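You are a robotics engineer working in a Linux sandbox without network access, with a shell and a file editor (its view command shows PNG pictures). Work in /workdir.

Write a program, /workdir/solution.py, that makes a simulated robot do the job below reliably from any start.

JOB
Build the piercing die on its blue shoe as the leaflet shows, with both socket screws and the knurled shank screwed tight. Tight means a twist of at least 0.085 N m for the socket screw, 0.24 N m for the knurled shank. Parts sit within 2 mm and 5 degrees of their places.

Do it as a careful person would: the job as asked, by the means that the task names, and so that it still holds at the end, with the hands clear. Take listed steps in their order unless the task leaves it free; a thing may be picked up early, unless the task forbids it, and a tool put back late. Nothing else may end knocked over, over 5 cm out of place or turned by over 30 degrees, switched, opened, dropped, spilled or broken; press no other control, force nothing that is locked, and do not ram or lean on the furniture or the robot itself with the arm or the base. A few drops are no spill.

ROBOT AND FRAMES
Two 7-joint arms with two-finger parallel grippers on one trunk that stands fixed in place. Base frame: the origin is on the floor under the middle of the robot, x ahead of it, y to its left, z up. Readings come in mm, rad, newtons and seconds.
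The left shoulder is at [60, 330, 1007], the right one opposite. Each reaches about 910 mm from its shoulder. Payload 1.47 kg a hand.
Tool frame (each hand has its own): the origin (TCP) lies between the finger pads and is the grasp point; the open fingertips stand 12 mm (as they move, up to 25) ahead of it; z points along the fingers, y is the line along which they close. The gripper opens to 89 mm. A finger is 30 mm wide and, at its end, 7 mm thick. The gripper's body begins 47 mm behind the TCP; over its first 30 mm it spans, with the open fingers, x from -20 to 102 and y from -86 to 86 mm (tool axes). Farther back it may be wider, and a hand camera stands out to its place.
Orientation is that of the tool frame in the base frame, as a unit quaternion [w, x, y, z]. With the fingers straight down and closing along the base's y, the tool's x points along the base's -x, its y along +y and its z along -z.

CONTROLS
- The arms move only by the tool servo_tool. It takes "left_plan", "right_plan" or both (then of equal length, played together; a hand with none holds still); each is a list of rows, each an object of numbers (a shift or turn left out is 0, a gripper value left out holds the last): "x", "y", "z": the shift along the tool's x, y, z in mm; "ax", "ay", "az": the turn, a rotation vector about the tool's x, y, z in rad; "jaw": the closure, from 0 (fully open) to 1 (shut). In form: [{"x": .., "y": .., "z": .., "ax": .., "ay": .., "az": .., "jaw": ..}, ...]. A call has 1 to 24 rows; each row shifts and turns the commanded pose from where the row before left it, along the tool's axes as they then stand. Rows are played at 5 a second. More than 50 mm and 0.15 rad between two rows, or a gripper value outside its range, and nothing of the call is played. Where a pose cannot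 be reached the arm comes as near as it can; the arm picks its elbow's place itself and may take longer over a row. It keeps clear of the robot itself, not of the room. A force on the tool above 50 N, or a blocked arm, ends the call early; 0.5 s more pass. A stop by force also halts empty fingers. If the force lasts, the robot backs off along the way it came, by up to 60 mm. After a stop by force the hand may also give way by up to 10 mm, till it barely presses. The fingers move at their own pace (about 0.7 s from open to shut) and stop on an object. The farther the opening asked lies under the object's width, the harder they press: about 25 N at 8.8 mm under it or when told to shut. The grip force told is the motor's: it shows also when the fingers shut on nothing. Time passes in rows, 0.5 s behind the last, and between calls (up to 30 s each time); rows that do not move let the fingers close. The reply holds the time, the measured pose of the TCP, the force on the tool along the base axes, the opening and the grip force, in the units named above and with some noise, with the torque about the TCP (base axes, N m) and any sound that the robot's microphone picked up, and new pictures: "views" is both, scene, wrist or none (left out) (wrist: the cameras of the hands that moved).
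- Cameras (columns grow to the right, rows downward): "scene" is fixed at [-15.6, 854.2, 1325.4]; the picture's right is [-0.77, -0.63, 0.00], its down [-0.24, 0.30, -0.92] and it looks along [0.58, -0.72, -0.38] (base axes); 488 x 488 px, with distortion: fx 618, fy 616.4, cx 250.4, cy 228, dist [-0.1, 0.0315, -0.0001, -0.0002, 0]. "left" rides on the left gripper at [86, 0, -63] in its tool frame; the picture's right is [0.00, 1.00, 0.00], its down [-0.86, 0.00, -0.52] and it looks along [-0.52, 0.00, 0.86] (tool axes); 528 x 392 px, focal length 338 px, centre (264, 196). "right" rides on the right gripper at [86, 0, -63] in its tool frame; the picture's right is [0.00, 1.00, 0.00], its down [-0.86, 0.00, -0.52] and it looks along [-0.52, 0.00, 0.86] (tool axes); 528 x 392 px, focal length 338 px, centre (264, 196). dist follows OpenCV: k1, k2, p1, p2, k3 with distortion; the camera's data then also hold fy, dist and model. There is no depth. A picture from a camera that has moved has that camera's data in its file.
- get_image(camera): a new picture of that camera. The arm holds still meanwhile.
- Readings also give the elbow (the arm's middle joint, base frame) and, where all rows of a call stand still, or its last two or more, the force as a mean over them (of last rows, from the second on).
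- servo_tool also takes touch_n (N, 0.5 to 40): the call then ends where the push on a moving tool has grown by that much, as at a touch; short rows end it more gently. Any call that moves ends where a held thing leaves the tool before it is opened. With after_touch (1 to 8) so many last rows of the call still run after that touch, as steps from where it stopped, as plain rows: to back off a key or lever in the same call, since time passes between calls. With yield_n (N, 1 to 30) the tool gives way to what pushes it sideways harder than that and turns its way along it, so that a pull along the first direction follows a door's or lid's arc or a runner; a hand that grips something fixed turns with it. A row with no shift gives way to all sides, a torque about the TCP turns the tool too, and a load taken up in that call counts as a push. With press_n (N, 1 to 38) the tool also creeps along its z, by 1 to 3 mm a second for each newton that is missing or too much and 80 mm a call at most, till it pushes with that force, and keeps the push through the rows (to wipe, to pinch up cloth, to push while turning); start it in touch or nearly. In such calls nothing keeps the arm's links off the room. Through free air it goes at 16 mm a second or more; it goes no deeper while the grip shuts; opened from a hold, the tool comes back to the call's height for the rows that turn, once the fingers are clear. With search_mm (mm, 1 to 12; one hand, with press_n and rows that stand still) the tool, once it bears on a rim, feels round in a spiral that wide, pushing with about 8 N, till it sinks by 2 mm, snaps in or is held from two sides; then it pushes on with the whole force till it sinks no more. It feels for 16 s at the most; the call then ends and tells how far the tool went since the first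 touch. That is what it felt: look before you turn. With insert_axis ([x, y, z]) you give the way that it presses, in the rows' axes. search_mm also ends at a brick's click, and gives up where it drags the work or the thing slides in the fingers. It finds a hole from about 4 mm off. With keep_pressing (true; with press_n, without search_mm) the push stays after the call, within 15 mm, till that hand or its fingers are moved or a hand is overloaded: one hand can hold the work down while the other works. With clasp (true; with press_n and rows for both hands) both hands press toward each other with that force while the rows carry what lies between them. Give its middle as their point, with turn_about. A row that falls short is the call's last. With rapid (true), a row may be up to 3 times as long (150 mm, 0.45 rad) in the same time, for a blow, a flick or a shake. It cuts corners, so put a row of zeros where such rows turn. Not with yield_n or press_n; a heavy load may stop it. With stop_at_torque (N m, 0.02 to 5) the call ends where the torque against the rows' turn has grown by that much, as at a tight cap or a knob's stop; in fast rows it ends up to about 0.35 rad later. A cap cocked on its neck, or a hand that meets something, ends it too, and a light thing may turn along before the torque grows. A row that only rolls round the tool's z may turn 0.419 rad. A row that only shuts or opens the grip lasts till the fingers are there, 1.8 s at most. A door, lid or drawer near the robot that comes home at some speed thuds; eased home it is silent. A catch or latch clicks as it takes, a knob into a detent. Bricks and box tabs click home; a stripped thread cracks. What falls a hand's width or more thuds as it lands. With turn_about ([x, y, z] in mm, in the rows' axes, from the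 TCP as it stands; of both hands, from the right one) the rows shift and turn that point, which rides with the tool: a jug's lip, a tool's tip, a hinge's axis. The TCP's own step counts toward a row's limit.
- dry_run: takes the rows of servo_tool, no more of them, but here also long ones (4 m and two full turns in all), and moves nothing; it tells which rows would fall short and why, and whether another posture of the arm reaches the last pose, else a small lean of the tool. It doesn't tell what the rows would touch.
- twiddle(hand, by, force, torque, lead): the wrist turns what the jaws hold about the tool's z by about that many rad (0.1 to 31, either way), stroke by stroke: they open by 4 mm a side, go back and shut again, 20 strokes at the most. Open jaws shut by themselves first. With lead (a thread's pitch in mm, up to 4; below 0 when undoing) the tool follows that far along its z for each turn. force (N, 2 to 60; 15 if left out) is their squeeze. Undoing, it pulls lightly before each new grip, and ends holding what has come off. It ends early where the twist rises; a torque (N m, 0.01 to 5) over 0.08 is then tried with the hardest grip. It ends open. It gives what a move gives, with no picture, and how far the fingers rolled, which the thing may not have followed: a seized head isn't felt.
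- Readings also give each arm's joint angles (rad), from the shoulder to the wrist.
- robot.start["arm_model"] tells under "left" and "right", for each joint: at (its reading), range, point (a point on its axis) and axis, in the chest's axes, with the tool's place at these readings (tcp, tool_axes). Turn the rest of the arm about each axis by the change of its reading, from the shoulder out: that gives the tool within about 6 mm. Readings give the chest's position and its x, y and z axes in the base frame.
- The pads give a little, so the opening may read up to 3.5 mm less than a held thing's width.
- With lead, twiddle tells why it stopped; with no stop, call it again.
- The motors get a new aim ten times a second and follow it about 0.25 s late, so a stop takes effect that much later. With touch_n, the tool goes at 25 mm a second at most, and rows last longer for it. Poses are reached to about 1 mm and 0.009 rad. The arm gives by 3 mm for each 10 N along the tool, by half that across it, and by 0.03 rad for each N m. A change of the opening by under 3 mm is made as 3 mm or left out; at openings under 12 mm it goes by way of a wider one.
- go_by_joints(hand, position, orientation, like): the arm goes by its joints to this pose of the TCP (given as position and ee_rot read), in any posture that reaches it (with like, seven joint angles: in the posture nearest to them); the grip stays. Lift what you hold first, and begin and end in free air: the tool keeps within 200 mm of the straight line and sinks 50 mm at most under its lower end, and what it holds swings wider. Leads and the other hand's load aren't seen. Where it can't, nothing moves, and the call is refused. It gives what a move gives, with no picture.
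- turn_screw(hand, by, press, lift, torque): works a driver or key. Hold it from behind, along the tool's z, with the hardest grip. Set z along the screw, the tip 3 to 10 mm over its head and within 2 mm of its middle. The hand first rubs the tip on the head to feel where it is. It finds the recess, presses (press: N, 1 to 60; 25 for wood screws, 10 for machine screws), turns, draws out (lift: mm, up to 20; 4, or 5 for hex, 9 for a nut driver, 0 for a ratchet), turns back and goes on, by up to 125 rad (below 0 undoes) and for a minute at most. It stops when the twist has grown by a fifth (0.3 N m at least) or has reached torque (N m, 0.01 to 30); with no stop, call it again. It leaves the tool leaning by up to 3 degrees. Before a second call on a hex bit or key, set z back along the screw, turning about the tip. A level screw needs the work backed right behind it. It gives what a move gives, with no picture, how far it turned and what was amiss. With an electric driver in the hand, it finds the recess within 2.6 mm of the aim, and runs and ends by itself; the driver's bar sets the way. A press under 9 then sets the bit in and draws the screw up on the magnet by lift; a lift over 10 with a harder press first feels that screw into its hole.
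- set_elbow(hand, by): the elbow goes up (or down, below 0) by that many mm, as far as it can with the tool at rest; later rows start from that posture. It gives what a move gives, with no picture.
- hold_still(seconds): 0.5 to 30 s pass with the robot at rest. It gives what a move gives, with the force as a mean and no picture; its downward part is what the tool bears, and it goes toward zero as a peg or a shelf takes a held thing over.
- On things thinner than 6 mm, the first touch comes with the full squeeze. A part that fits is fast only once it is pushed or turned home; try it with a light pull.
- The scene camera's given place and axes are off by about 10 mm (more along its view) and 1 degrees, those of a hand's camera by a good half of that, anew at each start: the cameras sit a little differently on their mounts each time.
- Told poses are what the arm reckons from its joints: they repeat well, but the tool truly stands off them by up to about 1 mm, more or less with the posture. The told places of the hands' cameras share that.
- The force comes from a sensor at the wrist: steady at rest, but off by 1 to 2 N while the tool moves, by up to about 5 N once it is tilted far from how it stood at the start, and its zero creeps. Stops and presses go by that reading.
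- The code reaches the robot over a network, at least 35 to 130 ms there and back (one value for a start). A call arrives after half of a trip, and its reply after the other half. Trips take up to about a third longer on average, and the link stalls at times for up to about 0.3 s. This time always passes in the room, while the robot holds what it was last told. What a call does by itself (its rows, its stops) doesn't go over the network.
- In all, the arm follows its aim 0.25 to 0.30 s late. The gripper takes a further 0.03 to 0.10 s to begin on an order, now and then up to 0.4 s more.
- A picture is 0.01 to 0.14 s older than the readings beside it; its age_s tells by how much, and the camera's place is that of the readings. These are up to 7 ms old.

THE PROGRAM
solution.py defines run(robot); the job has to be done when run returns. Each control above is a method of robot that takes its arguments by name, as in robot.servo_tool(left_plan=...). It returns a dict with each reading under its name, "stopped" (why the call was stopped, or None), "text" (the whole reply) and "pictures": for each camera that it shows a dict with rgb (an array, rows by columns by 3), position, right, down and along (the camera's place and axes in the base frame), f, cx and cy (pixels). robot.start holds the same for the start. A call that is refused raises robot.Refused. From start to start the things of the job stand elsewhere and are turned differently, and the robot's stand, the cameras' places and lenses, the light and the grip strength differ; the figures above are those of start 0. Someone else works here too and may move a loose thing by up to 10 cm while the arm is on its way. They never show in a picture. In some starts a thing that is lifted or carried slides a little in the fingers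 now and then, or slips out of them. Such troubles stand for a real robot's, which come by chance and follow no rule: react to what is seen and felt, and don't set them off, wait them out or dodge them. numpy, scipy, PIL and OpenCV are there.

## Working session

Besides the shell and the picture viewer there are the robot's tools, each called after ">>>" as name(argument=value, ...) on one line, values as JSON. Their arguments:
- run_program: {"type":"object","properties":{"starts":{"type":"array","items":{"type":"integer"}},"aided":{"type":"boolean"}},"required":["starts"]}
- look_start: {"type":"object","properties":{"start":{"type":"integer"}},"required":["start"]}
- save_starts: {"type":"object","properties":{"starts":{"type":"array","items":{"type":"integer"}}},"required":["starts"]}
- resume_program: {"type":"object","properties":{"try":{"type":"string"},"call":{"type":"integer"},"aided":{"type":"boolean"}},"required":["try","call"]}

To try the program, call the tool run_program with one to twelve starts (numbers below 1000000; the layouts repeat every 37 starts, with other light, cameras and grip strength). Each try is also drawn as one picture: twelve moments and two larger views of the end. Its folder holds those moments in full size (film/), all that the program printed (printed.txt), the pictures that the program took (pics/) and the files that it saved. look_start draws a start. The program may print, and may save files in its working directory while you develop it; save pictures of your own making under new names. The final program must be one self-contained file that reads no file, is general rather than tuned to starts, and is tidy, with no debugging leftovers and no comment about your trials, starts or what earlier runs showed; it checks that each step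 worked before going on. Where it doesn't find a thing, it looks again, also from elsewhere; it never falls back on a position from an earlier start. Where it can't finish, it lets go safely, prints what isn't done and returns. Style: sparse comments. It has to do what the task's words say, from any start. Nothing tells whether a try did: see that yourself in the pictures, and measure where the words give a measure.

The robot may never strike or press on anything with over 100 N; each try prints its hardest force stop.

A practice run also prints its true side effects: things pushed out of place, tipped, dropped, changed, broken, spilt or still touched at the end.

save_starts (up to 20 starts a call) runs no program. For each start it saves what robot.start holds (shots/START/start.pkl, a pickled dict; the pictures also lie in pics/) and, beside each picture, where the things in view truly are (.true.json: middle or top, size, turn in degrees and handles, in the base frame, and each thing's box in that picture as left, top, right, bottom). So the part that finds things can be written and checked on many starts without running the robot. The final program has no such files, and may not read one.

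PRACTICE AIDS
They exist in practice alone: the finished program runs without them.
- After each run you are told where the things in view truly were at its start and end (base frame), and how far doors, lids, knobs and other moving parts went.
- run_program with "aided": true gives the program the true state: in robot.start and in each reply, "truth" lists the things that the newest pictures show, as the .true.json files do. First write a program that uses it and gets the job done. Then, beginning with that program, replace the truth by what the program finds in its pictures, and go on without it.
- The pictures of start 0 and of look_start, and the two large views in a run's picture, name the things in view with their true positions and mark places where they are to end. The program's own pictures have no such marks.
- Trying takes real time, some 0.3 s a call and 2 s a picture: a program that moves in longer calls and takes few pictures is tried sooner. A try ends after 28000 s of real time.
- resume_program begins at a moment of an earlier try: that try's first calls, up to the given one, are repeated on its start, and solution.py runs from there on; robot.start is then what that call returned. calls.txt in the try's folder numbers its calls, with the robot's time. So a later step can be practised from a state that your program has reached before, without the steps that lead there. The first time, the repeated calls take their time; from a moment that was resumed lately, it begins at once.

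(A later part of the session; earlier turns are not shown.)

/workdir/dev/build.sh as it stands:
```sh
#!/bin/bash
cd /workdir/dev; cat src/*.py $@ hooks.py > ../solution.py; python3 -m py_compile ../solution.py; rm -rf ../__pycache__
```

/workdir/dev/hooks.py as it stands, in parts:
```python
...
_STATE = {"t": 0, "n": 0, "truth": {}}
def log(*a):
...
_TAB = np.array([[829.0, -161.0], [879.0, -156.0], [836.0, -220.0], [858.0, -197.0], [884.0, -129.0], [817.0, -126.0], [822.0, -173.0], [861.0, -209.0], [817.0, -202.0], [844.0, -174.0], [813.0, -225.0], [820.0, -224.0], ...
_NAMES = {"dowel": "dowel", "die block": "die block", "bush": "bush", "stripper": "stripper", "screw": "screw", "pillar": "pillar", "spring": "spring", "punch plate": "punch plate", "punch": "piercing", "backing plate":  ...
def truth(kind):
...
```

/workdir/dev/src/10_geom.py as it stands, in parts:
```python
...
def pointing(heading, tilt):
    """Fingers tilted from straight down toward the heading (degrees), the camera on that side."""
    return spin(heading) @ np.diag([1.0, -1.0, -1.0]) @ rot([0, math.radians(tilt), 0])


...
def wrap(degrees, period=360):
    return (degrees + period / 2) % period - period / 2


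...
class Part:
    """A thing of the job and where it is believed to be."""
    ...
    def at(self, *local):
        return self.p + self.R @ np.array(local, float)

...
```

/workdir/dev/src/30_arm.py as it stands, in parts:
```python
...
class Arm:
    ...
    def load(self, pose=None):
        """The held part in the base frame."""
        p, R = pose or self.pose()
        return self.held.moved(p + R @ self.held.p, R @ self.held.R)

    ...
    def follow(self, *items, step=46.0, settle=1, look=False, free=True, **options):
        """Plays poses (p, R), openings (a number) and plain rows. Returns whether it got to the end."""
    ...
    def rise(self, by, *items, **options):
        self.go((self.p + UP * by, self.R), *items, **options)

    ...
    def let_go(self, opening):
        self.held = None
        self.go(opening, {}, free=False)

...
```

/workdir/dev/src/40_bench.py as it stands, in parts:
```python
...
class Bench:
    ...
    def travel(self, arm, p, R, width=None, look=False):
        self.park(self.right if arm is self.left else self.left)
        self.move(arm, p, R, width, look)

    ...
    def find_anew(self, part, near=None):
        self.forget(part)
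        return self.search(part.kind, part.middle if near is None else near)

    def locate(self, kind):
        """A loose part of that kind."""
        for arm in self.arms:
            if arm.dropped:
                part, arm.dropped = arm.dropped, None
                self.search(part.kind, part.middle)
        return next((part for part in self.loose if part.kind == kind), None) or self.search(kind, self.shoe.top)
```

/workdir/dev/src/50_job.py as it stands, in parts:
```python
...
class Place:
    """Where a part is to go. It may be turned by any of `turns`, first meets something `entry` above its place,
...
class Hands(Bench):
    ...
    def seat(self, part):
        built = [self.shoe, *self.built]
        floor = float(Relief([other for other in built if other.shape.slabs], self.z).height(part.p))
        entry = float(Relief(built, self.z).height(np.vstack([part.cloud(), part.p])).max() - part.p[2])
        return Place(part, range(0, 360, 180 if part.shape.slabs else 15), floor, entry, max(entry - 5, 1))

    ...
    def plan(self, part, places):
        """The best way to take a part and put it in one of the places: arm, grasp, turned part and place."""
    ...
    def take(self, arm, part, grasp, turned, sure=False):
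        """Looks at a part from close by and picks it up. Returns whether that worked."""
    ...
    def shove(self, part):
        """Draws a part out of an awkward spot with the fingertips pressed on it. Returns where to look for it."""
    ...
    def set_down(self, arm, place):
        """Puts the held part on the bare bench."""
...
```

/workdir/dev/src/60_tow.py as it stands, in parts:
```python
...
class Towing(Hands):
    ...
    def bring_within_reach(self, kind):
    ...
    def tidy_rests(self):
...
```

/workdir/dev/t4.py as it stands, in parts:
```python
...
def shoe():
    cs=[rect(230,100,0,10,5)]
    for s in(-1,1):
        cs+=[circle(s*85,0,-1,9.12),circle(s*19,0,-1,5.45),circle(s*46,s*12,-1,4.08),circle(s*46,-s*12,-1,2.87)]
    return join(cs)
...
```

>>> run_program(starts=[0,1,2,3], aided=true)

```text
start 0: the program ran to its end; ended at 136 s after 39 calls; force stops 0; side effects: none; picture: runs/014_start0/film.png
truly, at the start (base frame, mm): die block middle [599.0, 185.0, 747.0], turned -87.0 degrees; stripper bridge middle [587.0, -290.0, 746.0], turned -79.0 degrees; punch plate middle [878.0, 71.0, 758.0], turned -90.0 degrees; backing plate middle [829.0, -161.0, 757.0], turned -83.0 degrees; guide pillar middle [751.0, 244.0, 796.0], turned -82.0 degrees; die spring middle [524.0, -46.0, 765.0], turned -101.0 degrees; steel dowel middle [691.0, 241.0, 768.0], turned -82.0 degrees; die bush middle [693.0, 96.0, 747.0], turned -115.0 degrees; piercing punch middle [689.0, -233.0, 765.0], turned -91.0 degrees; guide pillar middle [762.0, 164.0, 796.0], turned -82.0 degrees; die spring middle [631.0, -176.0, 765.0], turned -86.0 degrees; steel dowel middle [697.0, 196.0, 768.0], turned -82.0 degrees; die bush middle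 [598.0, -32.0, 747.0], turned -113.0 degrees; piercing punch middle [688.0, -278.0, 765.0], turned -91.0 degrees; socket screw middle [688.0, -323.0, 765.0], turned -91.0 degrees; socket screw middle [748.0, -323.0, 765.0], turned -91.0 degrees
truly, at the end (base frame, mm): die block middle [599.0, 185.0, 747.0], turned -87.0 degrees; stripper bridge middle [587.0, -290.0, 746.0], turned -79.0 degrees; punch plate middle [792.0, 321.0, 745.0], turned -69.0 degrees; backing plate middle [829.0, -161.0, 757.0], turned -83.0 degrees; guide pillar middle [751.0, 244.0, 796.0], turned -82.0 degrees; die spring middle [524.0, -46.0, 765.0], turned -101.0 degrees; steel dowel middle [691.0, 241.0, 768.0], turned -82.0 degrees; die bush middle [693.0, 96.0, 747.0], turned -115.0 degrees; piercing punch middle [689.0, -233.0, 765.0], turned -91.0 degrees; guide pillar middle [762.0, 164.0, 796.0], turned -82.0 degrees; die spring middle [631.0, -176.0, 765.0], turned -86.0 degrees; steel dowel middle [697.0, 196.0, 768.0], turned -82.0 degrees; die bush middle [598.0, -32.0, 747.0], turned -113.0 degrees; piercing punch middle [688.0, -278.0, 765.0], turned -91.0 degrees; socket screw middle [688.0, -323.0, 765.0], turned -91.0 degrees; socket screw middle [748.0, -323.0, 765.0], turned -91.0 degrees
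^^^^^^^^^^^^^^^^^^^^^^^^^^^^^^^^^^^^^^^^
  File "solution.py", line 1149, in search
    log("found", kind, part.middle, part.axis, round(part.yaw, 1), truth(kind))
                                                                   ~~~~~^^^^^^
  File "solution.py", line 1927, in truth
    return "T" + str([[round(c) for c in x["centre"]] + [round(x.get("yaw", 0)), round(x.get("tilt", 0))] for x in t if _NAMES[kind] in x["name"]]).replace(" ", "")
                                                                                                                        ~~~~~~^^^^^^
KeyError: 'rest'

start 1: the program ran to its end; ended at 149 s after 42 calls; force stops 0; side effects: none; picture: runs/014_start1/film.png
truly, at the start (base frame, mm): die block middle [560.0, 190.0, 747.0], turned -107.0 degrees; stripper bridge middle [567.0, -252.0, 746.0], turned -69.0 degrees; punch plate middle [842.0, 78.0, 758.0], turned -95.0 degrees; backing plate middle [879.0, -156.0, 757.0], turned -94.0 degrees; guide pillar middle [738.0, 193.0, 796.0], turned -102.0 degrees; die spring middle [551.0, -53.0, 765.0], turned -90.0 degrees; steel dowel middle [680.0, 211.0, 768.0], turned -102.0 degrees; die bush middle [612.0, 5.0, 747.0], turned -105.0 degrees; piercing punch middle [682.0, -242.0, 765.0], turned -75.0 degrees; guide pillar middle [721.0, 115.0, 796.0], turned -102.0 degrees; die spring middle [599.0, -132.0, 765.0], turned -107.0 degrees; steel dowel middle [671.0, 167.0, 768.0], turned -102.0 degrees; die bush middle [628.0, -39.0, 747.0], turned -82.0 degrees; piercing punch middle [693.0, -285.0, 765.0], turned -75.0 degrees; socket screw middle [705.0, -329.0, 765.0], turned -75.0 degrees; socket screw middle [763.0, -314.0, 765.0], turned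 -75.0 degrees
truly, at the end (base frame, mm): die block middle [560.0, 190.0, 747.0], turned -107.0 degrees; stripper bridge middle [567.0, -252.0, 746.0], turned -69.0 degrees; punch plate middle [774.0, 363.0, 755.0], turned -72.0 degrees; backing plate middle [765.0, -450.0, 744.0], turned -121.0 degrees; guide pillar middle [738.0, 193.0, 796.0], turned -102.0 degrees; die spring middle [551.0, -53.0, 765.0], turned -90.0 degrees; steel dowel middle [680.0, 211.0, 768.0], turned -102.0 degrees; die bush middle [612.0, 5.0, 747.0], turned -105.0 degrees; piercing punch middle [682.0, -242.0, 765.0], turned -75.0 degrees; guide pillar middle [721.0, 115.0, 796.0], turned -102.0 degrees; die spring middle [599.0, -132.0, 765.0], turned -107.0 degrees; steel dowel middle [671.0, 167.0, 768.0], turned -102.0 degrees; die bush middle [628.0, -39.0, 747.0], turned -82.0 degrees; piercing punch middle [693.0, -285.0, 765.0], turned -75.0 degrees; socket screw middle [705.0, -329.0, 765.0], turned -75.0 degrees; socket screw middle [763.0, -314.0, 765.0], turned -75.0 degrees
^^^^^^^^^^^^^^^^^^^^^^^^^^^^^^^^^^^^^^^^
  File "solution.py", line 1149, in search
    log("found", kind, part.middle, part.axis, round(part.yaw, 1), truth(kind))
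                                                                   ~~~~~^^^^^^
  File "solution.py", line 1927, in truth
    return "T" + str([[round(c) for c in x["centre"]] + [round(x.get("yaw", 0)), round(x.get("tilt", 0))] for x in t if _NAMES[kind] in x["name"]]).replace(" ", "")
                                                                                                                        ~~~~~~^^^^^^
KeyError: 'rest'

start 2: the program ran to its end; ended at 139 s after 42 calls; force stops 0; side effects: none; picture: runs/014_start2/film.png
truly, at the start (base frame, mm): die block middle [588.0, 187.0, 747.0], turned -80.0 degrees; stripper bridge middle [598.0, -313.0, 746.0], turned -93.0 degrees; punch plate middle [874.0, 59.0, 758.0], turned -91.0 degrees; backing plate middle [836.0, -220.0, 757.0], turned -79.0 degrees; guide pillar middle [750.0, 236.0, 796.0], turned -92.0 degrees; die spring middle [615.0, 43.0, 765.0], turned -57.0 degrees; steel dowel middle [690.0, 243.0, 768.0], turned -92.0 degrees; die bush middle [620.0, -31.0, 747.0], turned -60.0 degrees; piercing punch middle [666.0, -261.0, 765.0], turned -92.0 degrees; guide pillar middle [748.0, 156.0, 796.0], turned -92.0 degrees; die spring middle [549.0, -149.0, 765.0], turned -61.0 degrees; steel dowel middle [689.0, 198.0, 768.0], turned -92.0 degrees; die bush middle [657.0, -192.0, 747.0], turned -101.0 degrees; piercing punch middle [665.0, -306.0, 765.0], turned -92.0 degrees; socket screw middle [663.0, -351.0, 765.0], turned -92.0 degrees; socket screw middle [723.0, -353.0, 765.0], turned -92.0 degrees
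truly, at the end (base frame, mm): die block middle [588.0, 187.0, 747.0], turned -80.0 degrees; stripper bridge middle [598.0, -313.0, 746.0], turned -93.0 degrees; punch plate middle [787.0, 328.0, 745.0], turned -71.0 degrees; backing plate middle [836.0, -220.0, 757.0], turned -79.0 degrees; guide pillar middle [750.0, 236.0, 796.0], turned -92.0 degrees; die spring middle [615.0, 43.0, 765.0], turned -57.0 degrees; steel dowel middle [690.0, 243.0, 768.0], turned -92.0 degrees; die bush middle [620.0, -31.0, 747.0], turned -60.0 degrees; piercing punch middle [666.0, -261.0, 765.0], turned -92.0 degrees; guide pillar middle [748.0, 156.0, 796.0], turned -92.0 degrees; die spring middle [549.0, -149.0, 765.0], turned -61.0 degrees; steel dowel middle [689.0, 198.0, 768.0], turned -92.0 degrees; die bush middle [657.0, -192.0, 747.0], turned -101.0 degrees; piercing punch middle [665.0, -306.0, 765.0], turned -92.0 degrees; socket screw middle [663.0, -351.0, 765.0], turned -92.0 degrees; knurled shank middle [687.0, 153.0, 780.0], turned -92.0 degrees
^^^^^^^^^^^^^^^^^^^^^^^^^^^^^^^^^^^^^^^^
  File "solution.py", line 1149, in search
    log("found", kind, part.middle, part.axis, round(part.yaw, 1), truth(kind))
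                                                                   ~~~~~^^^^^^
  File "solution.py", line 1927, in truth
    return "T" + str([[round(c) for c in x["centre"]] + [round(x.get("yaw", 0)), round(x.get("tilt", 0))] for x in t if _NAMES[kind] in x["name"]]).replace(" ", "")
                                                                                                                        ~~~~~~^^^^^^
KeyError: 'rest'

start 3: the program ran to its end; ended at 162 s after 46 calls; force stops 0; side effects: none; picture: runs/014_start3/film.png
truly, at the start (base frame, mm): die block middle [553.0, 158.0, 747.0], turned -75.0 degrees; stripper bridge middle [565.0, -271.0, 746.0], turned -100.0 degrees; punch plate middle [821.0, 77.0, 758.0], turned -93.0 degrees; backing plate middle [858.0, -197.0, 757.0], turned -92.0 degrees; guide pillar middle [718.0, 251.0, 796.0], turned -78.0 degrees; die spring middle [626.0, 38.0, 765.0], turned -80.0 degrees; steel dowel middle [658.0, 244.0, 768.0], turned -78.0 degrees; die bush middle [625.0, -25.0, 747.0], turned -60.0 degrees; piercing punch middle [670.0, -264.0, 765.0], turned -96.0 degrees; guide pillar middle [734.0, 172.0, 796.0], turned -78.0 degrees; die spring middle [530.0, -64.0, 765.0], turned -83.0 degrees; steel dowel middle [667.0, 199.0, 768.0], turned -78.0 degrees; die bush middle [579.0, -130.0, 747.0], turned -80.0 degrees; piercing punch middle [665.0, -309.0, 765.0], turned -96.0 degrees; socket screw middle [660.0, -354.0, 765.0], turned -96.0 degrees; socket screw middle [719.0, -360.0, 765.0], turned -96.0 degrees
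truly, at the end (base frame, mm): die block middle [553.0, 158.0, 747.0], turned -75.0 degrees; stripper bridge middle [565.0, -271.0, 746.0], turned -100.0 degrees; punch plate middle [770.0, 315.0, 745.0], turned -77.0 degrees; backing plate middle [858.0, -197.0, 757.0], turned -92.0 degrees; guide pillar middle [718.0, 251.0, 796.0], turned -78.0 degrees; die spring middle [626.0, 38.0, 765.0], turned -80.0 degrees; steel dowel middle [658.0, 244.0, 768.0], turned -78.0 degrees; die bush middle [625.0, -25.0, 747.0], turned -60.0 degrees; piercing punch middle [670.0, -264.0, 765.0], turned -96.0 degrees; guide pillar middle [734.0, 172.0, 796.0], turned -78.0 degrees; die spring middle [530.0, -64.0, 765.0], turned -83.0 degrees; steel dowel middle [667.0, 199.0, 768.0], turned -78.0 degrees; die bush middle [579.0, -130.0, 747.0], turned -80.0 degrees; piercing punch middle [665.0, -309.0, 765.0], turned -96.0 degrees; socket screw middle [660.0, -354.0, 765.0], turned -96.0 degrees; knurled shank middle [677.0, 155.0, 780.0], turned -78.0 degrees
^^^^^^^^^^^^^^^^^^^^^^^^^^^^^^^^^^^^^^^^
  File "solution.py", line 1149, in search
    log("found", kind, part.middle, part.axis, round(part.yaw, 1), truth(kind))
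                                                                   ~~~~~^^^^^^
  File "solution.py", line 1927, in truth
    return "T" + str([[round(c) for c in x["centre"]] + [round(x.get("yaw", 0)), round(x.get("tilt", 0))] for x in t if _NAMES[kind] in x["name"]]).replace(" ", "")
                                                                                                                        ~~~~~~^^^^^^
KeyError: 'rest'
```

```bash
cd /workdir/runs; for d in 014*; do echo $d; sed -n '/layout/,/Traceback/p' $d/log.txt | grep -vE "guess|spot |plan " | cut -c1-200; done; sed -i 's/"shank": "shank"}/"shank": "shank", "rest": "rest"}/' ../dev/hooks.py
```

```text
014_start0
  18    57 layout 0 /workdir/runs/014_start0 
  18    57 tow punch plate 1 0.9 28 -48 [811.72 299.25 739.75] 120 
  19    81 hole [-0.17 -0.45  0.  ] 0.82 #0
  21    86 hooked [ 0.31 -0.2  -2.83] [-0.7 -0.7  2.9] 0.1 
  22    91 pulled True [ 5.1   6.3  -8.23] [-1.2  1.9 19.8] 
  23    95 pulled True [-3.4  -5.34 -0.3 ] [ 1.6 -0.7  3. ] 
  24    97 pulled True [ 0.09  0.06 -1.2 ] [ 0.  -0.6  3.9] 
  28   106   settled [ 0.04 -0.03 -0.78] 0.86 0.87 
  28   106 found punch plate [801.27 292.87 744.75] [0. 0. 1.] -68.7 T[[801,293,745,-69,0]] 
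  28   106 tow punch plate 1 10 4 3 [790.39 320.83 739.75] 111 
  29   111 hole [-0.35  0.07  0.  ] 0.88 #4
  31   117 hooked [ 0.75  0.07 -2.73] [-1.7  1.2 -0.7] -0.8 
  32   120 pulled True [ 1.88  0.94 -0.1 ] [-1.6  1.2  4.1] 
  36   128   settled [ 0.11  0.07 -0.89] 0.9 0.86 
  36   128 found punch plate [792.72 320.51 744.75] [0. 0. 1.] -68.6 T[[792,321,745,-69,0]] 
  39   136   settled [ 0.08 -0.08 -0.6 ] 0.72 0.73 
  39   136 Traceback (most recent call last):
014_start1
  18    57 layout 1 /workdir/runs/014_start1 
  18    57 tow punch plate 1 9.7 31 -60 [772.28 363.   739.68] 108 
  19    79 hole [ 0.53 -1.6   0.  ] 0.8 #0
  21    84 hooked [ 0.17 -0.25 -2.07] [0.6 1.5 0.6] -2.4 
  22    89 pulled True [ 5.56 -1.39 -8.87] [ 4.4 -1.3 16.9] 
  23    93 pulled True [-3.32 -2.64 -0.6 ] [ 2.  -0.8  1.3] 
  24    95 pulled True [-0.53 -0.23 -0.4 ] [ 2.5 -1.2  1.7] 
  28   105   settled [ 0.79  0.26 -9.61] 0.38 0.8 
  28   105 found punch plate [772.99 363.45 754.3 ] [-0.04  0.09  1.  ] -71.7 T[[774,363,755,-72,6]] 
  28   105 TRUTH [('punch plate', [774.0, 363.0, 755.0], -72.0, 6), ('backing plate', [879.0, -156.0, 757.0], -94.0, 0)] 
  28   105 tow backing plate 1 9.0 37 42 [ 771.55 -455.34  739.68] -129 
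  30   114 hole [ 0.13 -0.18  0.  ] 0.64 #4
  32   119 hooked [ 1.08 -0.04 -2.87] [ 0.6 -0.8  3.1] 0.8 
  33   124 pulled True [ 6.7   3.54 -8.37] [ 1.3  4.6 20.8] 
  34   128 pulled True [-4.9  -0.71 -0.7 ] [1.5 2.1 4.5] 
  35   131 pulled True [ 0.65 -0.92 -0.1 ] [3.5 0.6 4.9] 
  39   140   settled [ 0.24 -0.25 -1.05] 0.73 0.76 
  39   140 found backing plate [ 764.92 -448.54  743.68] [0. 0. 1.] -120.5 T[[765,-450,744,-121,0]] 
  42   149   settled [-0.31  0.74  1.29] 0.64 0.64 
  42   149 Traceback (most recent call last):
014_start2
  18    54 layout 2 /workdir/runs/014_start2 
  18    54 tow punch plate 1 1.0 34 -49 [791.78 365.73 739.23] 112 
  19    78 hole [-0.39  0.52  0.  ] 0.81 #0
  21    83 hooked [ 0.84 -0.37 -2.22] [0.8 0.2 5.3] 2.3 
  26    95   settled [ -0.6    0.12 -14.08] 0.2 0.83 
  26    95 found punch plate [873.4  125.82 758.31] [0. 0. 1.] -90.7 T[[873,126,758,-91,0]] 
  26    95 tow punch plate 1 10 25 -44 [800.33 332.01 739.23] 119 
  27   100 hole [0.21 0.53 0.  ] 0.84 #4
  29   105 hooked [ 0.29 -0.51 -2.75] [1.6 0.1 5.1] 2.2 
  30   111 pulled True [ 5.13  2.92 -8.65] [ 2.   0.8 22.1] 
  31   115 pulled True [-2.79 -2.67 -1.2 ] [ 4.  -0.5  4.2] 
  32   115 pulled True [-0.7   0.93 -0.8 ] [1.9 0.  5.6] 
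  36   125   settled [ 0.03  0.18 -0.97] 0.85 0.84 
  36   125 found punch plate [786.59 327.05 744.23] [0. 0. 1.] -71.2 T[[787,328,745,-71,0]] 
  39   133   settled [ 0.01  0.3  -1.03] 0.73 0.71 
  42   139   settled [-0.07 -0.79 -0.48] 0.67 0.67 
  42   139 Traceback (most recent call last):
014_start3
  18    56 layout 3 /workdir/runs/014_start3 
  18    56 tow punch plate -1 9.7 6 -24 [824.72 126.66 752.53] 87 
  19    84 hole [-0.63  0.08  0.  ] 0.97 #0
  21    89 hooked [ 0.62 -0.4  -2.72] [-1.1  0.3  2.3] -0.8 
  26   102   settled [  1.18  -0.01 -13.84] 0.3 0.9 
  26   102 found punch plate [825.81 124.91 758.38] [-0.    0.01  1.  ] -94.7 T[[826,125,758,-95,0]] 
  26   102 tow punch plate 1 10 22 -57 [786.07 296.75 739.53] 113 
  27   109 hole [-0.19  0.05  0.  ] 0.89 #4
  29   114 hooked [ 0.32 -0.63 -3.03] [-0.8 -0.3  1.4] -1.8 
  30   120 pulled True [ 5.12  3.66 -9.03] [-0.5  1.9 16.9] 
  31   123 pulled True [-2.11 -2.89 -1.2 ] [ 1.7  0.4 -0.2] 
  35   132 track rack [-0.26  0.21  0.  ] -0.0 0.86 0.86 
  35   132   settled [ 0.1  -0.08 -1.  ] 0.89 0.88 
  35   132 found punch plate [772.09 289.2  744.53] [0. 0. 1.] -75.9 T[[772,289,745,-76,0]] 
  35   132 tow punch plate 1 10 4 3 [767.5  318.55 739.53] 102 
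  36   138 hole [-0.22  0.3   0.  ] 0.81 #8
  38   143 hooked [ 0.45 -0.43 -2.82] [-2.3 -1.1  3.4] 0.9 
  39   146 pulled True [ 1.63 -4.32  2.18] [-3.4 -5.1  6.4] 
  43   154   settled [ 0.1  -0.07 -0.78] 0.89 0.88 
  43   154 found punch plate [770.37 315.3  744.53] [0. 0. 1.] -76.5 T[[770,315,745,-77,0]] 
  46   162   settled [-0.    0.17 -1.33] 0.72 0.73 
  46   162 Traceback (most recent call last):
```

```bash
cd /workdir/dev; cat show.py; python3 show.py 014_start1 "[1,2,3,8,9,10]" 3 264 196 1
```

```text
from core import *
R=recs(sys.argv[1]); idx=eval(sys.argv[2]) if sys.argv[2]!='all' else range(len(R))
cols=int(sys.argv[3]); hw=int(sys.argv[4]); hh=int(sys.argv[5]); sc=int(sys.argv[6])
mont([draw(R[i][1],R[i][2],sc,((R[i][2][0].middle if R[i][2] else R[i][1].tcp),hw,hh),others=R[i][2]) for i in idx],cols,'/workdir/pics/a.png',1,[f'{i} {R[i][0]}' for i in idx])
```

View /workdir/dev/pics/a.png

```text
The path /workdir/dev/pics/a.png does not exist. Please provide a valid path.
```

View /workdir/pics/a.png

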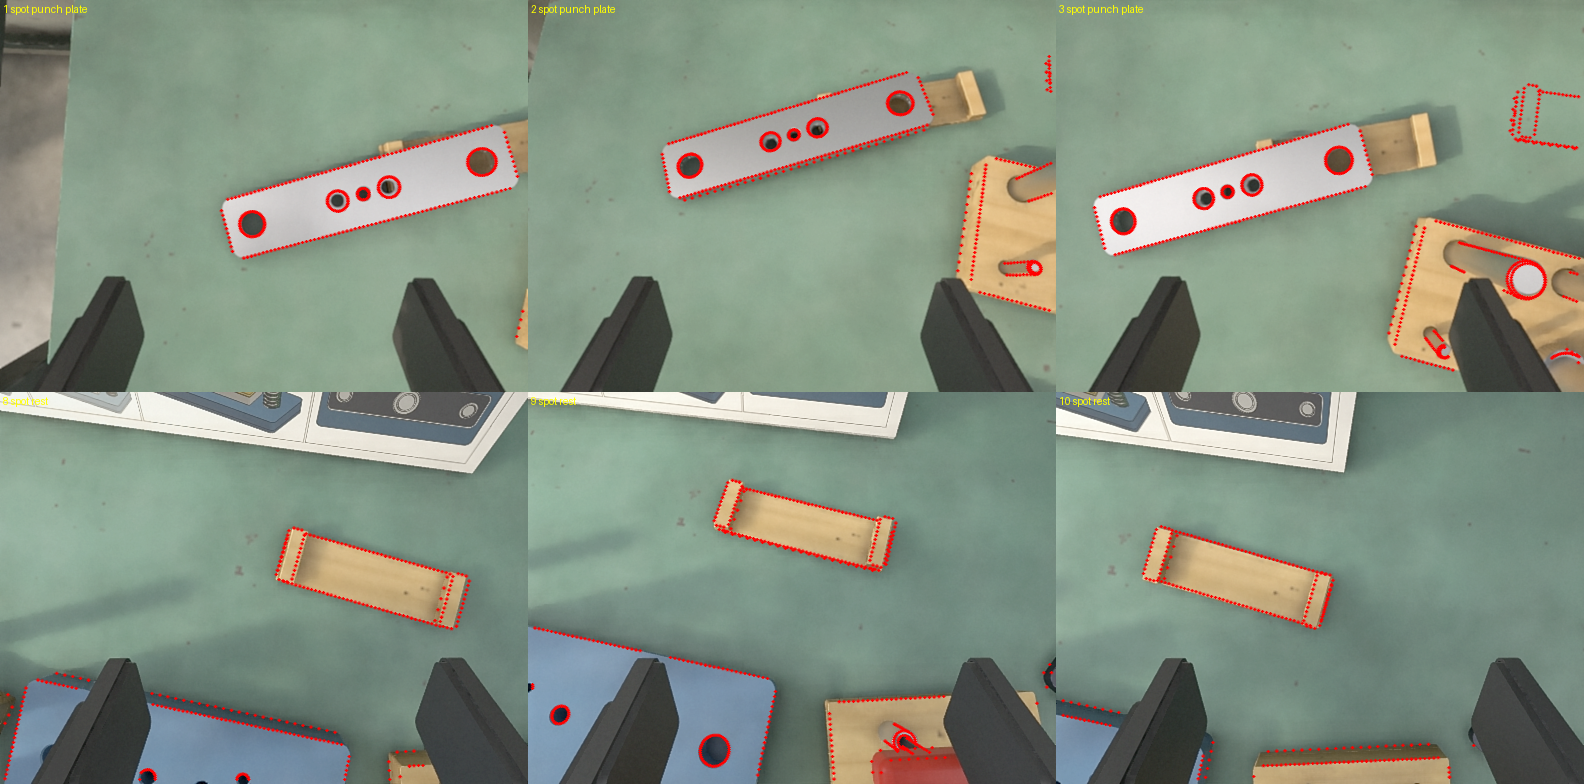

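```bash
cd /workdir/dev; cat > modes.py <<'EOF'

MODES = {}
SEED = 0
RESUME = None
def _tr(*names):
    t = _STATE["truth"]; t = t.get("things", []) if isinstance(t, dict) else t
    return [(x["name"], x["centre"], x["yaw"], x["tilt"]) for x in t if any(n in x["name"] for n in names)]
def _lay_down(job, kind):
    """takes a rack part and drops it on the bench"""
    part = job.locate(kind)
    arm, grasp, turned, goal = job.plan(part, [job.seat(Part(kind, job.shoe.at(-85 if kind == "pillar" else -46, 0 if kind == "pillar" else -12, 6), job.shoe.R))])
    job.take(arm, part, grasp, turned)
    R = pointing(0, 0)
    job.travel(arm, [560, 380 * arm.sign, job.z + (85 if kind == "pillar" else 52)], R)
    arm.dropped = arm.load(); arm.let_go(40); arm.rise(90)
    return job.locate(kind)
def experiment(job):
    lay = _STATE["layout"]
    if lay in (1, 2):
        if lay == 2:
            job.pull = lambda arm, poses, on_rest, zero: arm.follow(*[(np.array([*p[:2], arm.p[2]]), R) for p, R in poses[1:]], free=False)
        plate = job.bring_within_reach("punch plate")
        job.tidy_rests()
        if job.astray:
            arm, grasp, turned, goal = job.plan(plate, [Place(Part("punch plate", [600, 420, job.z]), range(0, 360, 15), job.z, 0, 12)])
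            job.take(arm, plate, grasp, turned); job.set_down(arm, goal); job.locate("punch plate")
            job.tidy_rests()
        log("TRUTH", _tr("rest", "plate"))
    for kind in {0: ["die block", "dowel", "spring"], 1: [], 2: ["bush"], 3: ["pillar", "screw"]}.get(lay, []):
        part = _lay_down(job, kind) if kind in ("dowel", "pillar", "screw") else job.locate(kind)
        old = part.p.copy()
        try:
            near = job.shove(part); new = job.find_anew(part, near)
            log("SHOVE", near - part.middle, new.middle - part.middle, round(wrap(new.yaw - part.yaw, 180)), new.lean)
        except Trouble as t: log("TROUBLE", t)
EOF
./build.sh modes.py
```

```text
(no output)
```

>>> run_program(starts=[0,1,2,3], aided=true)

```text
start 0: the program ran to its end; ended at 185 s after 69 calls; force stops 0; side effects: none; picture: runs/015_start0/film.png
truly, at the start (base frame, mm): die block middle [599.0, 185.0, 747.0], turned -87.0 degrees; stripper bridge middle [587.0, -290.0, 746.0], turned -79.0 degrees; punch plate middle [878.0, 71.0, 758.0], turned -90.0 degrees; backing plate middle [829.0, -161.0, 757.0], turned -83.0 degrees; guide pillar middle [751.0, 244.0, 796.0], turned -82.0 degrees; die spring middle [524.0, -46.0, 765.0], turned -101.0 degrees; steel dowel middle [691.0, 241.0, 768.0], turned -82.0 degrees; die bush middle [693.0, 96.0, 747.0], turned -115.0 degrees; piercing punch middle [689.0, -233.0, 765.0], turned -91.0 degrees; guide pillar middle [762.0, 164.0, 796.0], turned -82.0 degrees; die spring middle [631.0, -176.0, 765.0], turned -86.0 degrees; steel dowel middle [697.0, 196.0, 768.0], turned -82.0 degrees; die bush middle [598.0, -32.0, 747.0], turned -113.0 degrees; piercing punch middle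 [688.0, -278.0, 765.0], turned -91.0 degrees; socket screw middle [688.0, -323.0, 765.0], turned -91.0 degrees; socket screw middle [748.0, -323.0, 765.0], turned -91.0 degrees
truly, at the end (base frame, mm): die block middle [603.0, 172.0, 747.0], turned -87.0 degrees; stripper bridge middle [587.0, -290.0, 746.0], turned -79.0 degrees; punch plate middle [878.0, 71.0, 758.0], turned -90.0 degrees; backing plate middle [829.0, -161.0, 757.0], turned -83.0 degrees; guide pillar middle [751.0, 244.0, 796.0], turned -82.0 degrees; die spring middle [524.0, -46.0, 765.0], turned -101.0 degrees; steel dowel middle [565.0, 380.0, 744.0], turned -90.0 degrees; die bush middle [693.0, 96.0, 747.0], turned -115.0 degrees; piercing punch middle [689.0, -233.0, 765.0], turned -91.0 degrees; guide pillar middle [762.0, 164.0, 796.0], turned -82.0 degrees; die spring middle [631.0, -176.0, 765.0], turned -86.0 degrees; steel dowel middle [697.0, 196.0, 768.0], turned -82.0 degrees; die bush middle [598.0, -32.0, 747.0], turned -113.0 degrees; piercing punch middle [688.0, -278.0, 765.0], turned -91.0 degrees; socket screw middle [688.0, -323.0, 765.0], turned -91.0 degrees; socket screw middle [748.0, -323.0, 765.0], turned -91.0 degrees

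start 1: the program ran to its end; ended at 115 s after 32 calls; force stops 0; side effects: none; picture: runs/015_start1/film.png
truly, at the start (base frame, mm): die block middle [560.0, 190.0, 747.0], turned -107.0 degrees; stripper bridge middle [567.0, -252.0, 746.0], turned -69.0 degrees; punch plate middle [842.0, 78.0, 758.0], turned -95.0 degrees; backing plate middle [879.0, -156.0, 757.0], turned -94.0 degrees; guide pillar middle [738.0, 193.0, 796.0], turned -102.0 degrees; die spring middle [551.0, -53.0, 765.0], turned -90.0 degrees; steel dowel middle [680.0, 211.0, 768.0], turned -102.0 degrees; die bush middle [612.0, 5.0, 747.0], turned -105.0 degrees; piercing punch middle [682.0, -242.0, 765.0], turned -75.0 degrees; guide pillar middle [721.0, 115.0, 796.0], turned -102.0 degrees; die spring middle [599.0, -132.0, 765.0], turned -107.0 degrees; steel dowel middle [671.0, 167.0, 768.0], turned -102.0 degrees; die bush middle [628.0, -39.0, 747.0], turned -82.0 degrees; piercing punch middle [693.0, -285.0, 765.0], turned -75.0 degrees; socket screw middle [705.0, -329.0, 765.0], turned -75.0 degrees; socket screw middle [763.0, -314.0, 765.0], turned -75.0 degrees
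truly, at the end (base frame, mm): die block middle [560.0, 190.0, 747.0], turned -107.0 degrees; stripper bridge middle [567.0, -252.0, 746.0], turned -69.0 degrees; punch plate middle [767.0, 358.0, 745.0], turned -77.0 degrees; backing plate middle [879.0, -156.0, 757.0], turned -94.0 degrees; guide pillar middle [738.0, 193.0, 796.0], turned -102.0 degrees; die spring middle [551.0, -53.0, 765.0], turned -90.0 degrees; steel dowel middle [680.0, 211.0, 768.0], turned -102.0 degrees; die bush middle [612.0, 5.0, 747.0], turned -105.0 degrees; piercing punch middle [682.0, -242.0, 765.0], turned -75.0 degrees; guide pillar middle [721.0, 115.0, 796.0], turned -102.0 degrees; die spring middle [599.0, -132.0, 765.0], turned -107.0 degrees; steel dowel middle [671.0, 167.0, 768.0], turned -102.0 degrees; die bush middle [628.0, -39.0, 747.0], turned -82.0 degrees; piercing punch middle [693.0, -285.0, 765.0], turned -75.0 degrees; socket screw middle [705.0, -329.0, 765.0], turned -75.0 degrees; socket screw middle [763.0, -314.0, 765.0], turned -75.0 degrees

start 2: the program ran to its end; ended at 199 s after 76 calls; force stops 0; side effects: none; picture: runs/015_start2/film.png
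truly, at the start (base frame, mm): die block middle [588.0, 187.0, 747.0], turned -80.0 degrees; stripper bridge middle [598.0, -313.0, 746.0], turned -93.0 degrees; punch plate middle [874.0, 59.0, 758.0], turned -91.0 degrees; backing plate middle [836.0, -220.0, 757.0], turned -79.0 degrees; guide pillar middle [750.0, 236.0, 796.0], turned -92.0 degrees; die spring middle [615.0, 43.0, 765.0], turned -57.0 degrees; steel dowel middle [690.0, 243.0, 768.0], turned -92.0 degrees; die bush middle [620.0, -31.0, 747.0], turned -60.0 degrees; piercing punch middle [666.0, -261.0, 765.0], turned -92.0 degrees; guide pillar middle [748.0, 156.0, 796.0], turned -92.0 degrees; die spring middle [549.0, -149.0, 765.0], turned -61.0 degrees; steel dowel middle [689.0, 198.0, 768.0], turned -92.0 degrees; die bush middle [657.0, -192.0, 747.0], turned -101.0 degrees; piercing punch middle [665.0, -306.0, 765.0], turned -92.0 degrees; socket screw middle [663.0, -351.0, 765.0], turned -92.0 degrees; socket screw middle [723.0, -353.0, 765.0], turned -92.0 degrees
truly, at the end (base frame, mm): die block middle [588.0, 187.0, 747.0], turned -80.0 degrees; stripper bridge middle [598.0, -313.0, 746.0], turned -93.0 degrees; punch plate middle [600.0, 419.0, 745.0], turned -75.0 degrees; backing plate middle [836.0, -220.0, 757.0], turned -79.0 degrees; guide pillar middle [750.0, 236.0, 796.0], turned -92.0 degrees; die spring middle [615.0, 43.0, 765.0], turned -57.0 degrees; steel dowel middle [690.0, 243.0, 768.0], turned -92.0 degrees; die bush middle [606.0, -24.0, 747.0], turned -60.0 degrees; piercing punch middle [666.0, -261.0, 765.0], turned -92.0 degrees; guide pillar middle [748.0, 156.0, 796.0], turned -92.0 degrees; die spring middle [549.0, -149.0, 765.0], turned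 -61.0 degrees; steel dowel middle [689.0, 198.0, 768.0], turned -92.0 degrees; die bush middle [657.0, -192.0, 747.0], turned -101.0 degrees; piercing punch middle [665.0, -306.0, 765.0], turned -92.0 degrees; socket screw middle [663.0, -351.0, 765.0], turned -92.0 degrees; knurled shank middle [687.0, 153.0, 780.0], turned -92.0 degrees

start 3: the program ran to its end; ended at 179 s after 72 calls; force stops 0; side effects: none; picture: runs/015_start3/film.png
truly, at the start (base frame, mm): die block middle [553.0, 158.0, 747.0], turned -75.0 degrees; stripper bridge middle [565.0, -271.0, 746.0], turned -100.0 degrees; punch plate middle [821.0, 77.0, 758.0], turned -93.0 degrees; backing plate middle [858.0, -197.0, 757.0], turned -92.0 degrees; guide pillar middle [718.0, 251.0, 796.0], turned -78.0 degrees; die spring middle [626.0, 38.0, 765.0], turned -80.0 degrees; steel dowel middle [658.0, 244.0, 768.0], turned -78.0 degrees; die bush middle [625.0, -25.0, 747.0], turned -60.0 degrees; piercing punch middle [670.0, -264.0, 765.0], turned -96.0 degrees; guide pillar middle [734.0, 172.0, 796.0], turned -78.0 degrees; die spring middle [530.0, -64.0, 765.0], turned -83.0 degrees; steel dowel middle [667.0, 199.0, 768.0], turned -78.0 degrees; die bush middle [579.0, -130.0, 747.0], turned -80.0 degrees; piercing punch middle [665.0, -309.0, 765.0], turned -96.0 degrees; socket screw middle [660.0, -354.0, 765.0], turned -96.0 degrees; socket screw middle [719.0, -360.0, 765.0], turned -96.0 degrees
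truly, at the end (base frame, mm): die block middle [553.0, 158.0, 747.0], turned -75.0 degrees; stripper bridge middle [565.0, -271.0, 746.0], turned -100.0 degrees; punch plate middle [821.0, 77.0, 758.0], turned -93.0 degrees; backing plate middle [858.0, -197.0, 757.0], turned -92.0 degrees; guide pillar middle [547.0, 381.0, 749.0], turned -90.0 degrees; die spring middle [626.0, 38.0, 765.0], turned -80.0 degrees; steel dowel middle [658.0, 244.0, 768.0], turned -78.0 degrees; die bush middle [625.0, -25.0, 747.0], turned -60.0 degrees; piercing punch middle [670.0, -264.0, 765.0], turned -96.0 degrees; guide pillar middle [734.0, 172.0, 796.0], turned -78.0 degrees; die spring middle [530.0, -64.0, 765.0], turned -83.0 degrees; steel dowel middle [667.0, 199.0, 768.0], turned -78.0 degrees; die bush middle [579.0, -130.0, 747.0], turned -80.0 degrees; piercing punch middle [665.0, -309.0, 765.0], turned -96.0 degrees; socket screw middle [565.0, -380.0, 744.0], turned -90.0 degrees; knurled shank middle [676.0, 155.0, 780.0], turned -78.0 degrees
```

```bash
cd /workdir/runs; for d in 015*; do echo $d; sed -n '/layout/,$p' $d/log.txt | grep -vE "guess|spot |settled|hole|hooked|socket|track" | cut -c1-170; done
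```

```text
015_start0
  18    57 layout 0 /workdir/runs/015_start0 
  18    57 shove die block right [  1.19 -19.96  -0.  ] 10.9 30 
  22    84 shoved [  3.37 -13.56   0.7 ] [ 1.7  5.5 11.4] 
  26    94 untwist left [ 0.35 -0.07 -0.17  2.46  0.29  0.19 -0.4 ] -> [ 0.3  -0.32 -0.    2.88 -0.   -0.2   0.  ] 
  29    98 untwist left [ 0.37 -0.32 -0.01  2.87  0.24 -0.2  -0.18] -> [ 0.44 -0.07 -0.03  2.45 -0.34  0.2   0.44] 
  31   102 found die block [602.64 172.18 747.16] [0. 0. 1.] -87.1 T[[603,172,747,-87,0]] 
  31   102 SHOVE [  1.77 -20.06   0.  ] [  4.03 -13.54   0.  ] 0 0.0 
  31   102 plan dowel left 25 -7 0.0 11.0 11.0 
  32   107 seen dowel [ 0.29 -0.57  0.  ] 0.0 score 0.72 #3
  35   112 shut 8.0 24.8 [-0.6  0.3 -0.1] [-0.26 -0.46 -0.21] 
  41   125 untwist left [-0.2  -0.32 -0.05  2.69  0.31  0.21 -0.44] -> None 
  44   131 found dowel [566.39 380.02 743.66] [-1.   -0.01  0.  ] 0.0 T[[566,380,744,-90,90],[697,196,768,-82,0]] 
  44   131 shove dowel left [-20.    -0.15  -0.  ] 11.0 0 
  47   139 shoved [-16.58   0.63  -0.32] [1.8 0.1 6.6] 
  50   146 untwist left [-0.23 -0.32 -0.01  2.69  0.36  0.21 -0.48] -> None 
  53   152 untwist left [ 0.01 -0.68 -0.44  3.   -1.21  0.03  0.85] -> [-0.15 -0.33  0.21  2.71 -0.15  0.19  0.32] 
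  55   155 found dowel [564.44 379.98 743.66] [1.   0.01 0.  ] 0.0 T[[565,380,744,-90,90],[697,196,768,-82,0]] 
  55   155 SHOVE [-19.98   0.43   0.  ] [-1.96 -0.04  0.  ] 0 90.0 
  55   155 shove spring left [-36.96  15.31   0.  ] 10.9 -30 
  56   157 untwist left [-0.15 -0.33  0.22  2.71 -0.15  0.2   0.32] -> [ 0.81  0.75 -0.1   1.24 -0.07  0.68  0.27] 
  59   164 shoved [ 0.25 -0.08 -5.8 ] [-1.   0.3  0.4] 
  63   175 untwist right [ 0.13  0.02  0.25  2.36 -0.34  0.2   0.42] -> [ 0.27 -0.22  0.    2.79  0.   -0.21 -0.  ] 
  66   179 untwist right [ 0.21 -0.23  0.03  2.79 -0.1  -0.21  0.08] -> [ 0.01  0.01  0.14  2.36  0.31  0.2  -0.4 ] 
  68   182 found spring [ 631.02 -175.92  764.66] [0. 0. 1.] -6.5 T[[524,-46,765,-101,0],[631,-176,765,-86,0]] 
  68   182 SHOVE [-0.07  0.31  0.  ] [ 0.28 -0.64  0.  ] -7 0.0 
  69   185 end real 578.32 cpu 31.72 
015_start1
  18    54 layout 1 /workdir/runs/015_start1 
  18    54 tow punch plate 1 9.9 31 -60 [771.23 363.06 739.63] 108 
  22    85 pulled True [ 5.97 -0.55 -8.91] [ 2.4  0.6 17.8] 
  23    89 pulled True [-2.75 -1.01 -2.3 ] [1.5 0.6 1.7] 
  24    91 pulled True [ 0.93 -2.71 -0.2 ] [ 4.1 -0.7  2. ] 
  28   100 found punch plate [765.33 358.69 744.63] [0. 0. 1.] -76.9 T[[767,358,745,-77,0]] 
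  31   110 found rest [838.4  102.73 746.13] [0. 0. 1.] 178.6 T[] 
  31   110 rest [-2.33 23.29  0.  ] 4 
  31   110 TRUTH [('punch plate', [767.0, 358.0, 745.0], -77.0, 0), ('backing plate', [879.0, -156.0, 757.0], -94.0, 0)] 
  32   114 end real 349.26 cpu 31.81 
015_start2
  18    53 layout 2 /workdir/runs/015_start2 
  18    53 tow punch plate 1 1.0 34 -49 [791.51 366.42 739.44] 112 
  27    98 found punch plate [792.15 363.82 758.27] [0.   0.01 1.  ] -68.8 T[[792,364,758,-69,0]] 
  27    98 plan punch plate left 32 -69 0.7 8.7 11.0 
  28   104 seen punch plate [-0.32 -0.16  0.  ] -0.08 score 0.78 #4
  31   108 shut 45.9 28.4 [1.4 0.  1.1] [0.78 0.12 0.08] 
  37   120 untwist left [-1.33  0.62  1.17  1.79 -0.02  1.07 -1.54] -> [-0.25 -0.14 -0.04  2.5   0.31  0.21 -0.41] 
  40   126 untwist left [-0.23 -0.12 -0.06  2.51  0.34  0.2  -0.44] -> [-0.16 -0.39  0.    2.93  0.   -0.18 -0.  ] 
  43   130 untwist left [-0.21 -0.39 -0.03  2.92 -0.26 -0.18  0.2 ] -> [-0.09 -0.12  0.05  2.51 -0.33  0.19  0.43] 
  45   134 found punch plate [600.56 419.66 744.44] [0. 0. 1.] -74.9 T[[600,419,745,-75,0]] 
  51   148 found rest [793.22 363.28 745.94] [0. 0. 1.] -158.9 T[] 
  51   148 rest [-81.1  304.68   0.  ] 22 
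  51   148 plan rest left 35 21 0.0 10.9 5.6 
  52   151 seen rest [ 0.1  -1.82  0.  ] -0.1 score 0.87 #14
  55   155 shut 11.9 27.6 [-0.6  0.8  4.5] [ 0.5  -0.34  1.32] 
  63   171 found rest [874.54  55.74 745.94] [0. 0. 1.] 179.5 T[[874,56,746,-91,0]] 
  63   171 rest [ 0.21 -2.85  0.  ] 0 
  63   171 TRUTH [('punch plate', [600.0, 419.0, 745.0], -75.0, 0), ('backing plate', [836.0, -220.0, 757.0], -79.0, 0), ('plate rest', [874.0, 56.0, 746.0], -91.0, 0)] 
  63   171 shove bush right [-18.48   7.65   0.  ] 11.0 30 
  67   183 shoved [-14.46   8.94  -1.5 ] [ 2.  -1.6  7. ] 
  70   189 untwist right [ 0.55  0.11  0.08  2.24 -0.28  0.23  0.36] -> [ 0.52 -0.12  0.    2.68  0.01 -0.21 -0.  ] 
  73   193 found bush [604.52 -24.41 746.94] [0. 0. 1.] -7.7 T[[606,-24,747,-60,0],[657,-192,747,-101,0]] 
  73   193 SHOVE [-17.76   9.14   0.  ] [-15.35   6.88   0.  ] -8 0.0 
  74   196 untwist right [-0.72  0.25  1.09  2.23 -0.43  0.25  0.17] -> [-0.17 -0.13 -0.01  2.22  0.06  0.79 -0.22] 
  76   199 end real 639.19 cpu 39.09 
015_start3
  18    55 layout 3 /workdir/runs/015_start3 
  18    55 plan pillar left 25 -4 0.0 11.0 11.0 
  19    74 seen pillar [-1.26  0.17  0.  ] 0.0 score 0.71 #0
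  22    80 shut 17.5 27.8 [-0.4 -0.4  0.3] [ 0.03  0.17 -0.07] 
  28    92 untwist left [-0.18 -0.33 -0.07  2.7   0.3   0.2  -0.43] -> None 
  31    97 untwist left [ 0.03 -0.68 -0.46  3.   -1.25  0.05  0.89] -> [-0.15 -0.33  0.22  2.71 -0.15  0.19  0.32] 
  33   101 found pillar [526.76 381.07 748.48] [1.   0.03 0.  ] 0.0 T[[526,380,749,-90,90],[734,172,796,-78,0]] 
  33   101 shove pillar left [19.99  0.68  0.  ] 11.0 2 
  36   108 shoved [20.96  1.01 -0.04] [-2.6  0.   7.1] 
  39   114 untwist left [-0.34 -0.32  0.1   2.69  0.47  0.22 -0.56] -> None 
  42   120 untwist left [ 0.04 -0.68 -0.46  3.   -1.26  0.05  0.9 ] -> [-0.15 -0.33  0.22  2.71 -0.15  0.19  0.32] 
  44   123 found pillar [547.59 384.48 748.48] [ 1.   -0.01  0.  ] 0.0 T[[547,381,749,-90,90],[734,172,796,-78,0]] 
  44   123 SHOVE [19.56  0.81  0.  ] [20.83  3.41  0.  ] 0 90.0 
  44   123 plan screw right 12 -6 0.0 11.0 11.0 
  46   128 seen screw [0.52 0.16 0.  ] 0.0 score 0.77 #7
  49   133 shut 9.5 27.4 [0.  0.1 0.1] [-0.12  0.16 -0.05] 
  55   144 untwist right [-0.04 -0.3   0.09  2.69 -0.29  0.19  0.42] -> None 
  58   149 untwist right [ 0.   -0.63 -0.43  2.97 -1.3  -0.    0.95] -> [-0.05 -0.31 -0.22  2.69  0.16  0.19 -0.32] 
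  60   152 found screw [ 567.72 -379.69  743.56] [1.   0.   0.08] 0.0 T[[567,-380,744,-90,85]] 
  60   152 shove screw right [-30.    -0.01   0.  ] 11.0 0 
  63   160 shoved [-29.62  -0.41  -5.29] [0.1 0.1 0.8] 
  66   166 untwist right [ 0.29 -0.36 -0.28  2.7  -0.64  0.27  0.68] -> None 
  69   173 untwist right [-0.28 -0.75  0.52  3.02  1.3   0.1  -0.91] -> [-0.07 -0.37 -0.21  2.74  0.14  0.2  -0.31] 
  71   176 found screw [ 564.98 -379.73  743.56] [ 1.   -0.    0.08] -0.1 T[[565,-380,744,-90,85]] 
  71   176 SHOVE [-30.72  -0.41   0.  ] [-2.74 -0.03  0.  ] 0 85.2 
  72   179 end real 557.12 cpu 30.58 
```

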